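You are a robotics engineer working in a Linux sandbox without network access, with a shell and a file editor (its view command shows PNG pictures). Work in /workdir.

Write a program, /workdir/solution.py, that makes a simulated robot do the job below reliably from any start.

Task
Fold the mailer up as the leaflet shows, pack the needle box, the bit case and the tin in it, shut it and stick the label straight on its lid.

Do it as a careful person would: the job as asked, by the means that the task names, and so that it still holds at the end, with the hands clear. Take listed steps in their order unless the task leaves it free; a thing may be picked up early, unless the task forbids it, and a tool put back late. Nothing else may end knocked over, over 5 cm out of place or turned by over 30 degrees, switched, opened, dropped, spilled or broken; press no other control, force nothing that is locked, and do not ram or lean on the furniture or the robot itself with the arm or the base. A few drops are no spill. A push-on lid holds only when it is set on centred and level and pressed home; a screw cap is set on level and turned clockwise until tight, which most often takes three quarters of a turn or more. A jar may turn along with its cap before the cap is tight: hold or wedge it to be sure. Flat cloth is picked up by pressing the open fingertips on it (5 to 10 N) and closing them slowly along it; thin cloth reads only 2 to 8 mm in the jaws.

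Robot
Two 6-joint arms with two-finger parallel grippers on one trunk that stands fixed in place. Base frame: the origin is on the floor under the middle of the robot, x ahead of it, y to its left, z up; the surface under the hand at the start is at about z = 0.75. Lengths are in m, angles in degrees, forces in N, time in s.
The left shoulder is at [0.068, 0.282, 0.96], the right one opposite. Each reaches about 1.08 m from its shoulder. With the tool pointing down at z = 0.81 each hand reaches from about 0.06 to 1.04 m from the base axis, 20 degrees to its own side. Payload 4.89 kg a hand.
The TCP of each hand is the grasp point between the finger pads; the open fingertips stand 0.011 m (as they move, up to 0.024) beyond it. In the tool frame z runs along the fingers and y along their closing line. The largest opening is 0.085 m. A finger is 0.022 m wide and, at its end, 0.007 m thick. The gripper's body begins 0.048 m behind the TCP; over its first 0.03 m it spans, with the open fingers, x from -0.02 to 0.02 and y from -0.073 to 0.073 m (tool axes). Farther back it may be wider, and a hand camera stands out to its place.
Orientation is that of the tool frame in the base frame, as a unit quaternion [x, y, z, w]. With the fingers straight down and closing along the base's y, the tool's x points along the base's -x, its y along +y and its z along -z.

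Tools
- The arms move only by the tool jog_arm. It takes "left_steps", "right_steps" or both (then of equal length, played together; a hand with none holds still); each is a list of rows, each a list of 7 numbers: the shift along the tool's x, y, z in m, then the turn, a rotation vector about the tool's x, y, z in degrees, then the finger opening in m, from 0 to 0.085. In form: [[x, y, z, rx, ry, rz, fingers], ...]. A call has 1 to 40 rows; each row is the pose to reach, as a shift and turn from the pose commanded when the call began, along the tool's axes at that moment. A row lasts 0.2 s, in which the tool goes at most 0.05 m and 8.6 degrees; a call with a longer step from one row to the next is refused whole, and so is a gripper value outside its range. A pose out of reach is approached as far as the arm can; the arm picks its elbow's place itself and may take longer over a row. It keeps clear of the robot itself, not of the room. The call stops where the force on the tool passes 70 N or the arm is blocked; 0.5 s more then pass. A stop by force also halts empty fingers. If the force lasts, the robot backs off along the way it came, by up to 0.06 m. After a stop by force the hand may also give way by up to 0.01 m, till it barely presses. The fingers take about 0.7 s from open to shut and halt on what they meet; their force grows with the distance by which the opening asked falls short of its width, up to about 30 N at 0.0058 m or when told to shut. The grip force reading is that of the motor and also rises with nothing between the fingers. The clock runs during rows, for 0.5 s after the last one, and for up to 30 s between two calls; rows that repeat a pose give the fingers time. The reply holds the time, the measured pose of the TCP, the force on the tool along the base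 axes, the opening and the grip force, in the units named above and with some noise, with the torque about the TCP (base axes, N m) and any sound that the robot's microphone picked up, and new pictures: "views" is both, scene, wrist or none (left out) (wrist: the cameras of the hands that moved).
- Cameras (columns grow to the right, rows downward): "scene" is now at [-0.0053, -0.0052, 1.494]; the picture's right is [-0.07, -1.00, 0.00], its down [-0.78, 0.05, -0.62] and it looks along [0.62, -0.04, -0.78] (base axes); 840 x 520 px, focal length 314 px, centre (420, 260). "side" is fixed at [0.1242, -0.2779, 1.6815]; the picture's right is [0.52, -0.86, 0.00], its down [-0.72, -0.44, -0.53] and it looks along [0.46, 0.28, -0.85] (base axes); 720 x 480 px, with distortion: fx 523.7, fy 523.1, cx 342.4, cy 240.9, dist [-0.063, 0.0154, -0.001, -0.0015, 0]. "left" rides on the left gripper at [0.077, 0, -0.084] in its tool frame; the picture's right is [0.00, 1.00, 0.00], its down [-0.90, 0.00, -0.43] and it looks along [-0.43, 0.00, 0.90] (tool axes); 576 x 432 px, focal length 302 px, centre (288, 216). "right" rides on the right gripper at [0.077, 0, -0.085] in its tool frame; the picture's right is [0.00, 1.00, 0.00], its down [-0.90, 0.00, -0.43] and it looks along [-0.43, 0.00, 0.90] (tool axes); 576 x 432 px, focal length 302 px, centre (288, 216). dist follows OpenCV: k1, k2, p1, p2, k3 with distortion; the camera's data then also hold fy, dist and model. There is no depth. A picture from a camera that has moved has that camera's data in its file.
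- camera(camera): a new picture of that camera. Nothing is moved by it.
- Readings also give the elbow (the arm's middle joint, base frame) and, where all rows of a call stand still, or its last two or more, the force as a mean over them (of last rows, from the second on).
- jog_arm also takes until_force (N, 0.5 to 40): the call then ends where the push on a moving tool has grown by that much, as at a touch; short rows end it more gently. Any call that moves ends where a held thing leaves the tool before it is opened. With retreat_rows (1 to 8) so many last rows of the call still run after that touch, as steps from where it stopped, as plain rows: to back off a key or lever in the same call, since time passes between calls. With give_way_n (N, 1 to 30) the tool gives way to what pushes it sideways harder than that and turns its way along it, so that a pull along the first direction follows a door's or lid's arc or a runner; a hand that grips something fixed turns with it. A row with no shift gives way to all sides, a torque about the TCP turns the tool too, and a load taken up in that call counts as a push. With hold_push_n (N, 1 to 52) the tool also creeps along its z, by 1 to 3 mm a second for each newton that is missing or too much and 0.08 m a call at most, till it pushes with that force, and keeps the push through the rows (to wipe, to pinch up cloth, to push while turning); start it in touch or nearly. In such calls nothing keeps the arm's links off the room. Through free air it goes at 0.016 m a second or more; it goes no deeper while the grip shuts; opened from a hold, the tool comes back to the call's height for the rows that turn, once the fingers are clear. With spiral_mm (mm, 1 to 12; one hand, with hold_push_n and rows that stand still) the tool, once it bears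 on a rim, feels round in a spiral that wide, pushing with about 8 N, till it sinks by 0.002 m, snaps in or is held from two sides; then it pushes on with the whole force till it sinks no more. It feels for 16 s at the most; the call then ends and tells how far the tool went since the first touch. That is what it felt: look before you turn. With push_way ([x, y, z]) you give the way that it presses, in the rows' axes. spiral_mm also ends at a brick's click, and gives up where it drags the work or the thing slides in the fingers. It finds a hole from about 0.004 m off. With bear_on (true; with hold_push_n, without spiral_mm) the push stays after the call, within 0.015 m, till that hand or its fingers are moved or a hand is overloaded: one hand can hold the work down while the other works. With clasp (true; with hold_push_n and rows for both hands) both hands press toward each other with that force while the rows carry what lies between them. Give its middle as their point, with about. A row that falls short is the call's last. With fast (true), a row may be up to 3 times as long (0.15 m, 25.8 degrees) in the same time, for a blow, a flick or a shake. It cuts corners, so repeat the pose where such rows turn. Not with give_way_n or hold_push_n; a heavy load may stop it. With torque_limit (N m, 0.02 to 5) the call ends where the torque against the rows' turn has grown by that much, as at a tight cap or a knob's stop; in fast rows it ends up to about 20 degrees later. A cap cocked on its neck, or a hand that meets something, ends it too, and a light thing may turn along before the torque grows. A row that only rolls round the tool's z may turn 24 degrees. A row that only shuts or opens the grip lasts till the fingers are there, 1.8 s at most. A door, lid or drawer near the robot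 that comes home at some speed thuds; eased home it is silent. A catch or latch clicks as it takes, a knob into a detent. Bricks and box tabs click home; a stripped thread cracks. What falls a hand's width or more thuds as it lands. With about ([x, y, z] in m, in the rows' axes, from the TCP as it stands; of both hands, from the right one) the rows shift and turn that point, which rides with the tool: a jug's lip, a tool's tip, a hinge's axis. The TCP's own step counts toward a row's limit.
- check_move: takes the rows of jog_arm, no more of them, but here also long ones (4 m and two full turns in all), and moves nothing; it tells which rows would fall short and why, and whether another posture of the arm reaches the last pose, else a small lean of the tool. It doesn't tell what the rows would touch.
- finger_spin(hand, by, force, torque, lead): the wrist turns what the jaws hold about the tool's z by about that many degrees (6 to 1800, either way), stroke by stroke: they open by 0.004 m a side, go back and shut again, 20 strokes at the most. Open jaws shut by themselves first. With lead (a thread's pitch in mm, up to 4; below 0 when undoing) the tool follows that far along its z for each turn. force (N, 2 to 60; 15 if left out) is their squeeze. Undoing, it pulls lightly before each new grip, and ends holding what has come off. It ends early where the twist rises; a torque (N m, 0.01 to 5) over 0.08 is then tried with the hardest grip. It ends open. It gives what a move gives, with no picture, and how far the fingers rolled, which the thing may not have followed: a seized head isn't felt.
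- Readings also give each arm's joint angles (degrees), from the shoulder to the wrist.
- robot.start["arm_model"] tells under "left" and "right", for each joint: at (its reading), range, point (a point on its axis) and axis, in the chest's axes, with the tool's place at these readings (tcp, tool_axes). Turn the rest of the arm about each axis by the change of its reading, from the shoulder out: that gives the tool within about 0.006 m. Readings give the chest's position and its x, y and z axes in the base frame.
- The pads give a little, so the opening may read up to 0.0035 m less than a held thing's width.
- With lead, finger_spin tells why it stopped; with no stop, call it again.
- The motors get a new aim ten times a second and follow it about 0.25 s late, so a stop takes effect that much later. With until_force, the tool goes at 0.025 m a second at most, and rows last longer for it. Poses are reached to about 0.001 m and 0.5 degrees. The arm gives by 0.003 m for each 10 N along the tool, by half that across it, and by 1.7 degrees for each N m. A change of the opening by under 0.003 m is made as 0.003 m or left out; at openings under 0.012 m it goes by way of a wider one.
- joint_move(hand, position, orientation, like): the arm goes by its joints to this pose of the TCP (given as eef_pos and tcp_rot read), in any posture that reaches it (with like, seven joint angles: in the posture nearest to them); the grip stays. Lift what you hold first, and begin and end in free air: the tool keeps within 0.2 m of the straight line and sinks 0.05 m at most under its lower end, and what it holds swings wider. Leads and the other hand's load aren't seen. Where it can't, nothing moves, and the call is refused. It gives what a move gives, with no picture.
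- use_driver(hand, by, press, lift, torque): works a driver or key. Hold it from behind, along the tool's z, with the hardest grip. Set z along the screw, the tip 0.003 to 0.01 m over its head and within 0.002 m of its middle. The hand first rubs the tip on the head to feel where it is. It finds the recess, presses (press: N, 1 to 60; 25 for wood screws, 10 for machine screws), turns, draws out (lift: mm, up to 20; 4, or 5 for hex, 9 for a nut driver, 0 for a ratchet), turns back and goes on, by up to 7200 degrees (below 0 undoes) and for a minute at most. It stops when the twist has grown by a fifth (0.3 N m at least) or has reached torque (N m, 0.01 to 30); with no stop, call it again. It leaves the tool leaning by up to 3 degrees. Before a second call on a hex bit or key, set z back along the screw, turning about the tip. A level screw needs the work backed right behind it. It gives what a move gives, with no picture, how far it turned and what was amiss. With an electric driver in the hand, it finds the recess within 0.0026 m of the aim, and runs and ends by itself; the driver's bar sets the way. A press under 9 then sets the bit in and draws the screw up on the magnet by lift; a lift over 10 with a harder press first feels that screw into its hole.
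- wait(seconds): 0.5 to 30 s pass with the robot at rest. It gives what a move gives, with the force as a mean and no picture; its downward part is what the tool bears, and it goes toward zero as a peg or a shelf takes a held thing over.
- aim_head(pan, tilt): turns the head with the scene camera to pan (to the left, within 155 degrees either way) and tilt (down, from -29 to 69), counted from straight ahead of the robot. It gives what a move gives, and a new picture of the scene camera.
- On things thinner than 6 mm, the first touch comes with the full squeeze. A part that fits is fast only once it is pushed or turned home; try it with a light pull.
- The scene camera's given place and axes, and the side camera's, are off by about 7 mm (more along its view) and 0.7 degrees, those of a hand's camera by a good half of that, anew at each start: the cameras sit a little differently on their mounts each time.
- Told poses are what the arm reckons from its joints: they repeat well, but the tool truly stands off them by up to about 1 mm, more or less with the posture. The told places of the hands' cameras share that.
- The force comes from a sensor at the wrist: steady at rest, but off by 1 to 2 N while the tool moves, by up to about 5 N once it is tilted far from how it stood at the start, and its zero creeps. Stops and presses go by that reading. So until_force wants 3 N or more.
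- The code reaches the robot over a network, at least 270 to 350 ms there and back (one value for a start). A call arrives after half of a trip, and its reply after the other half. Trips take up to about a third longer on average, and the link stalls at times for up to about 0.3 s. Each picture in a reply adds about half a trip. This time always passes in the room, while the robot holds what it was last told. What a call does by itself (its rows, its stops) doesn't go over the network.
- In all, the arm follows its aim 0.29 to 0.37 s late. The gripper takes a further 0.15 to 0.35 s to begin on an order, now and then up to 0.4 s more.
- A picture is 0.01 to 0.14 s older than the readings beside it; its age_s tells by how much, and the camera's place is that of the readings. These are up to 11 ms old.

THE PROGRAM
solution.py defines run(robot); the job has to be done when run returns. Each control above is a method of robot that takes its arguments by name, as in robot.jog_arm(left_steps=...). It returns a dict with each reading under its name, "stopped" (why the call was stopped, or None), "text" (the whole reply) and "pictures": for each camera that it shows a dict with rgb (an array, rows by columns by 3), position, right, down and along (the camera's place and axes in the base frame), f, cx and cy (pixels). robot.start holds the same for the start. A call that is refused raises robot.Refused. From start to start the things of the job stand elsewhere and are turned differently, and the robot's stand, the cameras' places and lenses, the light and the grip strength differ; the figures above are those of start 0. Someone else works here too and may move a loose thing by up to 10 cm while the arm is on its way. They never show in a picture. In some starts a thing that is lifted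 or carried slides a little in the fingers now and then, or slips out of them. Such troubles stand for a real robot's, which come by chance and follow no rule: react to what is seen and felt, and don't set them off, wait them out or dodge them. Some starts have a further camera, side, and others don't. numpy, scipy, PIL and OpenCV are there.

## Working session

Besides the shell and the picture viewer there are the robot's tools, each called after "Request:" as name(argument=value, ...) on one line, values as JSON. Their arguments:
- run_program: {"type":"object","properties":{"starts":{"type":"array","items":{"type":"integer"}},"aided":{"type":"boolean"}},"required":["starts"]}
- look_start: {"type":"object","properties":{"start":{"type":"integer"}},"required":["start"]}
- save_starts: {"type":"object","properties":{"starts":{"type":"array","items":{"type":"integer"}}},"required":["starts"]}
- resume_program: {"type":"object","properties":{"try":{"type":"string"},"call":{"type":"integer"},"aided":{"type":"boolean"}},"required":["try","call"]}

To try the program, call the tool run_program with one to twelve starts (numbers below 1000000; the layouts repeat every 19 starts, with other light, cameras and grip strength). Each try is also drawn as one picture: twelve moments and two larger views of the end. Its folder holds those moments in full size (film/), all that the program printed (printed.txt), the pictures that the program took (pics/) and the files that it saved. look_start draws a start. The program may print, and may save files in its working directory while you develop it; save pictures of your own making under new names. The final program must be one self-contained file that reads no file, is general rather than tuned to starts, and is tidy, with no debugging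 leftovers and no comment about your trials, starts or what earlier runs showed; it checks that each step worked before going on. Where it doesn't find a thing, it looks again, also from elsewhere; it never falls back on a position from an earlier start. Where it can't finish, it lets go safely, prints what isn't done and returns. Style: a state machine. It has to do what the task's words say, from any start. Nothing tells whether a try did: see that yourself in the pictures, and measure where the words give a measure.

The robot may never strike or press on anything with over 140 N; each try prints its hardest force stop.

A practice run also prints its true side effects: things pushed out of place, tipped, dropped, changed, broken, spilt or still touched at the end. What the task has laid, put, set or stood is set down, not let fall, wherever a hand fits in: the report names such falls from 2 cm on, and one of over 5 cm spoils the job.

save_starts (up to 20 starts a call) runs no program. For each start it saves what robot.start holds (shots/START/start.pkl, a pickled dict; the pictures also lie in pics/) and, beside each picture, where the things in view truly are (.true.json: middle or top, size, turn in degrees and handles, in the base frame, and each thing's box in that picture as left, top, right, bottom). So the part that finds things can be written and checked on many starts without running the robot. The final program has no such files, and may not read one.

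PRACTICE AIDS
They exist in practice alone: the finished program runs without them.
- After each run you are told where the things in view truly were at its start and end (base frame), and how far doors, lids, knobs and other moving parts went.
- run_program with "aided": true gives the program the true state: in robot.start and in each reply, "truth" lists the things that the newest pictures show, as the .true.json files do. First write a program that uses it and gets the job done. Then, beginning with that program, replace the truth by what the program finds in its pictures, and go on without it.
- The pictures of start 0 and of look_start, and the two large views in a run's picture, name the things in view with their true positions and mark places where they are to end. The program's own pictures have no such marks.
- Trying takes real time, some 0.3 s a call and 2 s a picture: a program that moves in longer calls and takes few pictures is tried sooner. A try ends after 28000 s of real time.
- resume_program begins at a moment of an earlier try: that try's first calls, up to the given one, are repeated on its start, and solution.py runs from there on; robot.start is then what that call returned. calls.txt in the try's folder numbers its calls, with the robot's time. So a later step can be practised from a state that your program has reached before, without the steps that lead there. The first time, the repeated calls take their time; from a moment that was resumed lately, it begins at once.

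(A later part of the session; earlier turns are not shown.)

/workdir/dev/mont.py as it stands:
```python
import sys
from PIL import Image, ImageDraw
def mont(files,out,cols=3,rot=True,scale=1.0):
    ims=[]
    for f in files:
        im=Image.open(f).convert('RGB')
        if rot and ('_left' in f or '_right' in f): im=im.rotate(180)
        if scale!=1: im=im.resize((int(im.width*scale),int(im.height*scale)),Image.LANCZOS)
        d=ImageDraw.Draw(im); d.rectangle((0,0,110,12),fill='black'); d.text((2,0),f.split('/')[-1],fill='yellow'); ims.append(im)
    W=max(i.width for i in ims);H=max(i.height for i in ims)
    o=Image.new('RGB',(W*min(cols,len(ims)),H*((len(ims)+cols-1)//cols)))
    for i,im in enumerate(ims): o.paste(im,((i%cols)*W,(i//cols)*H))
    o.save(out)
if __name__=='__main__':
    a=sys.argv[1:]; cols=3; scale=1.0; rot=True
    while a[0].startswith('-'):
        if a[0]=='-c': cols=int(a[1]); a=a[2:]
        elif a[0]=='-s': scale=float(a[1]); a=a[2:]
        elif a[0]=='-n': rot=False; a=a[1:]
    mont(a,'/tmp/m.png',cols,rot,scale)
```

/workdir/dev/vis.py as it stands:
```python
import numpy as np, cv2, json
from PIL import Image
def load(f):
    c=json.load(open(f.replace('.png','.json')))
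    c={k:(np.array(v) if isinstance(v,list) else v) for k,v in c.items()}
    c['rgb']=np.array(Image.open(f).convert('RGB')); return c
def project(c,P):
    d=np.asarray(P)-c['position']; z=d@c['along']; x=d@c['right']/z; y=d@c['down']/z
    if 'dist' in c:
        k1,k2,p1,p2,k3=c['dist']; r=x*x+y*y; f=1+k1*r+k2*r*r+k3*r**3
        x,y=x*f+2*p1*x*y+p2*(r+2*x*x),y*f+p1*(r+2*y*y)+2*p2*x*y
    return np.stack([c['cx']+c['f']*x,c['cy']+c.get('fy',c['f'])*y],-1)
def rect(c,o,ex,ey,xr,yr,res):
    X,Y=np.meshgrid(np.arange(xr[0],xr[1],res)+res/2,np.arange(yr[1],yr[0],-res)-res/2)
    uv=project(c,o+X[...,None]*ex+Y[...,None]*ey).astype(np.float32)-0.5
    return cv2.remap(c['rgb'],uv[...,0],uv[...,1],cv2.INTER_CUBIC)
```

```bash
cd /workdir; for s in 4 16; do echo "## $s"; tr '\n' '@' < runs/010_start$s/log.txt | sed 's/@\[\([-0-9.]*, \)/ T[\1/g' | tr '@' '\n' | sed 's/M\[[^]]*\] //' | cut -c1-170; done; head -8 runs/010_start15/log.txt | cut -c1-170; python3 dev/mont.py -c 3 runs/010_start5/pics/00[2-4]_right.png
```

```text
## 4
[9.2] hold: l tip[35.3, 32.1, 9.2] F[0.1, -8.5, 43.9] g52.8 -92.0 t0
[15.7] pre: r tip[35.4, -126.5, -0.5] F[0.9, -11.7, 5.0] g0.0 -92.0 t0
[20.1] arc: r tip[35.4, -108.1, 45.0] F[0.5, -10.3, 4.5] g0.0 -92.0 t0 FW=42.6
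[22.2] let go: r tip[35.1, -139.6, 44.5] F[-0.3, 0.3, 0.3] g0.0 -92.0 t0 FW=16.6
[24.6] before: r tip[34.6, -121.9, 13.5] F[2.9, 1.4, 2.1] g20.0 -92.0 t0 FW=16.6
[26.2] under: r tip[34.6, -103.7, 13.8] F[2.8, 0.4, 2.1] g20.0 -92.0 t0 FW=16.6
[28.4] scooped: r tip[35.2, -88.2, 41.8] F[3.4, -1.6, -0.4] g20.4 -92.0 t0 FW=40.1
[30.0] deep: r tip[34.6, -77.5, 32.9] F[2.6, -2.9, 1.3] g20.4 -92.0 t0 FW=40.1
[32.2] shut: r tip[34.4, -82.0, 26.9] F[3.4, 0.7, 2.5] g3.2 -92.0 t0 FW=41.5 T[-0.27, 0.24, 0.26]
STOP stopped in row 1 (left hand): the held thing left the tool; the commanded pose is now the measured one
[36.4] free: r tip[34.4, -80.9, 27.2] F[3.7, 1.3, 3.3] g2.8 -92.0 t0 FW=40.2 BW=0.5 T[-0.07, 0.3, 0.22]
[39.9] at 70: r tip[34.6, -66.1, 38.1] F[1.6, 0.8, 2.0] g3.2 -92.0 t0 FW=68.1 T[0.23, 0.06, 0.07]
[42.6] at 100: r tip[34.3, -46.8, 40.3] F[-0.5, -0.3, 1.6] g2.8 -92.0 t0 FW=98.6 T[0.25, -0.36, 0.03]
[45.2] at 125: r tip[35.2, -30.7, 33.9] F[-3.1, -0.5, 0.1] g2.8 -92.0 t0 FW=124.0 T[0.07, -0.49, 0.32]
[47.3] at 140: r tip[34.9, -23.5, 27.2] F[-4.2, -1.3, 0.7] g2.8 -92.0 t0 FW=138.6 RFE=-4.4 LFE=-4.4 T[-0.06, -0.47, 0.58]
[49.3] at 146: r tip[34.6, -21.0, 25.2] F[-4.7, -1.8, 3.4] g3.2 -92.0 t0 FW=143.7 RFE=-13.6 LFE=-13.6 T[0.01, -0.36, 0.6]
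[80.3] waited 30: r tip[34.8, -20.6, 24.2] F[-4.9, -0.5, 1.1] g2.8 -92.0 t0 FW=144.5 RFE=-18.3 LFE=-18.3 T[-0.05, -0.35, 0.61]
[111.0] waited 30: r tip[34.8, -20.6, 24.2] F[-4.8, -0.2, 0.4] g2.8 -92.0 t0 FW=144.6 RFE=-18.4 LFE=-18.4 T[-0.13, -0.35, 0.58]
[141.9] waited 30: r tip[34.9, -20.6, 24.1] F[-5.1, -0.2, 0.7] g2.8 -92.0 t0 FW=144.6 RFE=-18.4 LFE=-18.4 T[-0.11, -0.39, 0.66]
[172.7] waited 30: r tip[34.9, -20.6, 24.1] F[-4.8, -0.2, 0.7] g2.8 -92.0 t0 FW=144.6 RFE=-18.5 LFE=-18.5 T[-0.11, -0.37, 0.61]
[203.4] waited 30: r tip[34.9, -20.6, 24.1] F[-4.6, -0.1, 0.9] g2.8 -92.0 t0 FW=144.6 RFE=-18.5 LFE=-18.5 T[-0.08, -0.36, 0.62]
[205.8] at 120: r tip[34.9, -34.1, 35.2] F[-2.7, -0.2, -0.9] g2.8 -92.0 t0 FW=119.4 RFE=-7.6 LFE=-7.6 T[-0.13, -0.24, 0.25]
[208.2] at 100: r tip[34.4, -46.4, 39.9] F[-0.2, 0.9, 0.3] g2.8 -93.0 t0 FW=99.5 RFE=-7.6 LFE=-7.6 T[-0.04, 0.03, -0.02]
[210.3] at 85: r tip[34.8, -57.1, 40.5] F[0.6, 0.5, 0.7] g2.8 -92.0 t0 FW=84.6 RFE=-7.6 LFE=-7.6 T[-0.11, 0.11, 0.01]
[212.7] open: r tip[34.8, -57.3, 42.0] F[0.3, 0.7, 0.5] g40.0 -92.0 t0 FW=84.5 RFE=-7.6 LFE=-7.6
[233.6] later: r tip[34.8, -57.3, 42.0] F[0.4, 0.7, 0.3] g40.0 -92.0 t0 FW=84.5 RFE=-7.6 LFE=-7.6
[236.4] shut: r tip[34.9, -57.1, 40.4] F[0.3, 0.9, 0.7] g2.8 -92.0 t0 FW=84.5 RFE=-7.6 LFE=-7.6
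[239.2] at 45: r tip[34.3, -80.7, 29.2] F[3.0, 0.5, 4.0] g2.8 -92.0 t2 FW=47.1 RFE=-5.2 LFE=-5.3 T[-0.32, 0.27, 0.2]
## 16
[10.5] hold: l tip[35.5, 32.6, 9.0] F[-0.9, -4.7, 44.1] g51.5 -95.0 t0
[17.8] pre: r tip[35.4, -126.1, -0.3] F[-2.0, -11.1, 3.5] g0.0 -95.0 t0
[22.2] arc: r tip[35.8, -107.4, 45.5] F[0.1, -11.3, 5.0] g0.0 -95.0 t0 FW=42.8
[23.4] let go: r tip[35.9, -139.9, 45.4] F[0.2, -0.7, -0.4] g0.0 -95.0 t0 FW=16.8
[25.8] before: r tip[35.4, -122.8, 14.8] F[-0.1, 1.1, 0.5] g20.1 -95.0 t0 FW=16.8
[27.4] under: r tip[35.3, -104.1, 14.9] F[-0.5, 0.6, 0.0] g20.1 -95.0 t0 FW=16.8
[29.5] scooped: r tip[35.6, -88.4, 42.9] F[0.9, -1.2, -2.7] g20.5 -95.0 t0 FW=40.2
[31.1] deep: r tip[36.1, -77.7, 33.7] F[-0.3, -2.6, -1.7] g20.5 -95.0 t0 FW=40.4
[33.3] shut: r tip[36.1, -82.4, 27.4] F[-0.9, 0.4, 0.3] g2.6 -95.0 t0 FW=41.4 T[-0.01, -0.39, -0.59]
STOP stopped in row 1 (left hand): the held thing left the tool; the commanded pose is now the measured one
[37.8] free: r tip[35.7, -81.6, 27.8] F[-0.2, 0.7, 1.8] g2.6 -95.0 t0 FW=40.3 T[0.15, 0.02, -0.03]
[40.3] at 70: r tip[36.0, -66.0, 38.4] F[-0.4, 0.5, 2.2] g2.6 -95.0 t0 FW=68.4 T[0.19, 0.15, 0.0]
[43.0] at 100: r tip[35.7, -46.6, 41.0] F[-0.0, -0.9, 2.4] g2.6 -95.0 t0 FW=98.9 T[0.2, 0.45, -0.05]
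[45.6] at 125: r tip[35.5, -30.7, 34.6] F[-0.3, 0.3, 1.9] g2.6 -95.0 t0 FW=124.1 T[-0.04, 0.05, -0.01]
[47.8] at 140: r tip[36.0, -23.4, 27.8] F[1.7, -0.7, 3.2] g2.6 -95.0 t0 FW=138.7 RFE=-4.4 LFE=-4.4 T[0.14, 0.04, -0.07]
[49.8] at 146: r tip[35.8, -21.2, 24.9] F[1.1, -2.1, 5.7] g3.3 -95.0 t0 FW=144.0 RFE=-14.1 LFE=-14.1 T[0.14, -0.03, -0.12]
[60.8] waited 10: r tip[35.9, -20.9, 24.5] F[0.1, -0.7, 3.2] g2.6 -95.0 t0 FW=144.6 RFE=-18.4 LFE=-18.4 T[0.13, -0.04, -0.1]
[81.7] waited 20: r tip[35.9, -20.8, 24.5] F[0.3, -0.6, 3.0] g2.6 -95.0 t0 FW=144.6 RFE=-18.5 LFE=-18.5 T[0.1, -0.03, -0.11]
[112.5] waited 30: r tip[36.0, -20.8, 24.5] F[0.4, -0.8, 2.8] g2.6 -95.0 t0 FW=144.6 RFE=-18.6 LFE=-18.6 T[0.11, -0.02, -0.13]
[115.0] at 120: r tip[35.5, -33.8, 36.0] F[-0.2, -0.7, 4.0] g2.6 -95.0 t0 FW=119.7 RFE=-7.7 LFE=-7.7 T[-0.11, 0.14, -0.1]
[117.3] at 100: r tip[35.5, -46.6, 41.0] F[0.3, -0.1, 4.6] g2.6 -95.0 t0 FW=99.5 RFE=-7.7 LFE=-7.7 T[-0.12, -0.33, -0.02]
[119.5] at 85: r tip[35.8, -56.5, 41.4] F[1.7, -1.5, 4.0] g2.6 -95.0 t0 FW=84.3 RFE=-7.7 LFE=-7.7 T[0.14, 0.64, 0.05]
[122.0] open: r tip[35.8, -56.7, 42.1] F[0.2, -1.0, 0.8] g39.9 -95.0 t0 FW=84.3 RFE=-7.7 LFE=-7.7
[143.0] later: r tip[35.8, -56.7, 42.0] F[0.3, -0.8, 0.7] g39.9 -95.0 t0 FW=84.3 RFE=-7.7 LFE=-7.7
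[145.8] shut: r tip[35.7, -56.5, 40.4] F[0.5, -0.6, 0.9] g2.6 -95.0 t0 FW=84.3 RFE=-7.7 LFE=-7.7
[149.4] at 45: r tip[36.6, -80.2, 29.1] F[-0.3, 1.1, 0.4] g2.6 -95.0 t2 FW=46.8 RFE=-5.1 LFE=-5.2 T[-0.12, 0.04, 0.04]
  off left [-10.7  33.9 126.6] 3.5 F [1.6 0.  1. ]
[9.0] hold: l tip[0.9, 26.3, 98.5] F[0.1, 1.2, 0.8] g50.4 M[0.632, -0.062, 0.752] -87.0 t0
[15.3] pre: r tip[35.2, -122.6, -0.9] F[-0.3, -2.9, 2.9] g0.0 M[0.638, -0.061, 0.752] -86.0 t0
[19.7] arc: r tip[35.5, -103.3, 44.8] F[-0.4, 0.1, -0.2] g0.0 M[0.639, -0.061, 0.752] -86.0 t0
[20.8] let go: r tip[35.6, -140.0, 45.3] F[-0.1, 0.2, 0.1] g0.0 M[0.639, -0.061, 0.752] -86.0 t0
[23.2] before: r tip[34.9, -122.5, 14.9] F[1.0, -1.3, 3.7] g19.9 M[0.639, -0.061, 0.752] -86.0 t0
[24.7] under: r tip[35.6, -104.4, 14.5] F[0.6, -1.2, 3.4] g19.9 M[0.639, -0.061, 0.752] -86.0 t0
[26.9] scooped: r tip[35.0, -87.6, 43.6] F[1.2, -1.4, 3.3] g19.9 M[0.639, -0.061, 0.752] -86.0 t0
```

View /tmp/m.png

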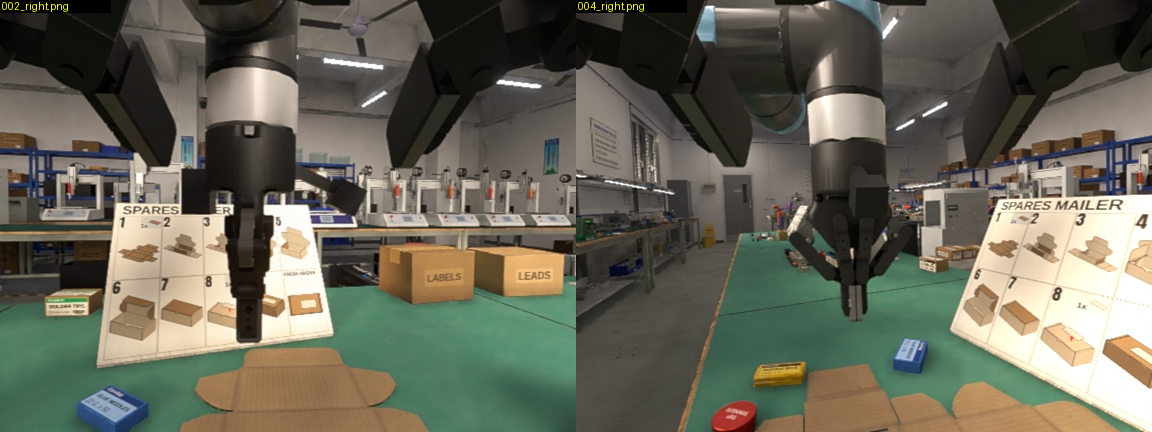

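```bash
cd /workdir
cat > dev/lay.py <<'EOF'
import json,glob,numpy as np,cv2
def truth(i):
    T={}
    for f in sorted(glob.glob(f'shots/{i}/**/*.true.json',recursive=True)):
        d=json.load(open(f)); d=d if isinstance(d,list) else d.get('things',d)
        for t in d: T[t['name']]=t
    return T
HALF=[(0,-122.5),(95,-122.5),(120,-119),(144,-105),(144,-57),(166,-56),(166,-51),(242,-48),(242,48),(166,51),(166,56),(144,57),(144,105),(120,119),(95,124),(118,135),(146,168),(146,199),(87,221),(82,270),(62,289.5),(0,289.5)]
OUT=np.array(HALF+[(-x,y) for x,y in HALF[::-1]],float)
if __name__=='__main__':
    im=np.full((4*260,5*320,3),255,np.uint8); k=0.36
    for i in range(19):
        T=truth(i); m=T['mailer']; a=np.radians(m['yaw']); R=np.array([[np.cos(a),-np.sin(a)],[np.sin(a),np.cos(a)]]); o=np.array(m['centre'][:2])
        c=np.array([160+320*(i%5),150+260*(i//5)]); px=lambda P:np.round(c+np.array(P)*[k,-k]).astype(np.int32)
        cv2.fillPoly(im,[px(OUT)],(140,180,210)); cv2.putText(im,f"{i} x{o[0]:.2f} y{o[1]:.2f} {m['yaw']+90:.0f}",tuple(map(int,c+[-150,100])),0,0.5,(0,0,0))
        for n,col in(('label feeder',(70,70,70)),('label',(200,200,200)),('needle box',(255,0,0)),('bit case',(0,200,220)),('tin',(0,0,255))):
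            if n not in T: continue
            t=T[n]; b=np.radians(t['yaw']); Q=np.array([[np.cos(b),-np.sin(b)],[np.sin(b),np.cos(b)]])
            P=(np.array([[1,1],[1,-1],[-1,-1],[-1,1]])*np.array(t['size'][:2])/2)@Q.T+t['centre'][:2]
            cv2.fillPoly(im,[px((P-o)@R*1000)],col)
    cv2.imwrite('/tmp/m.png',im)
EOF
python3 dev/lay.py
```

```text
(no output)
```

View /tmp/m.png

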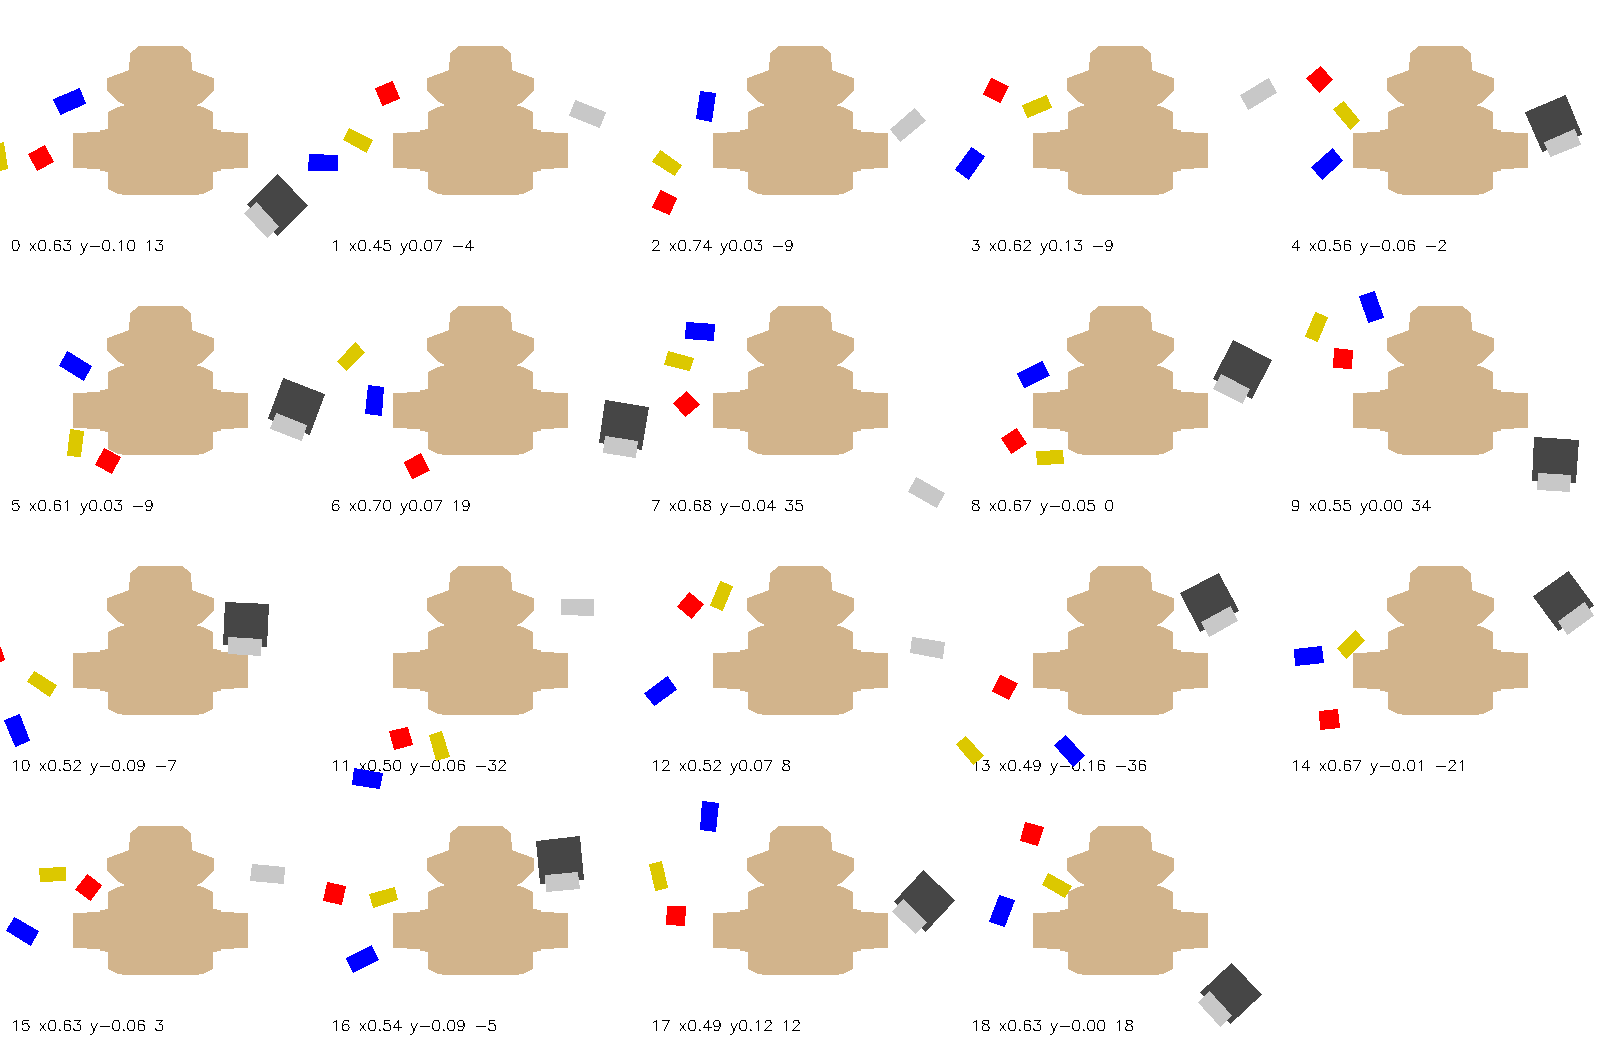

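```bash
cd /workdir; cat > /tmp/td.py <<'EOF'
import sys; sys.path.insert(0,'dev')
from vis import *
ims=[]
for i in range(19):
    c=load(f'shots/{i}/pics/000_scene.png')
    im=rect(c,np.array([0,0,.75]),np.array([0,-1.,0]),np.array([1.,0,0]),(-.8,.8),(.2,1.3),.005).copy()
    for x in(.4,.6,.8,1.0):
        for y in np.arange(-.6,.61,.2): cv2.circle(im,(int((.8-y)/.005),int((1.3-x)/.005)),1,(255,255,0),-1)
    cv2.putText(im,str(i),(3,16),0,.6,(255,0,0),2); ims.append(im)
ims.append(ims[0]*0)
Image.fromarray(np.vstack([np.hstack(ims[i:i+5]) for i in range(0,20,5)])).save('/tmp/m.png')
EOF
python3 /tmp/td.py
```

```text
(no output)
```

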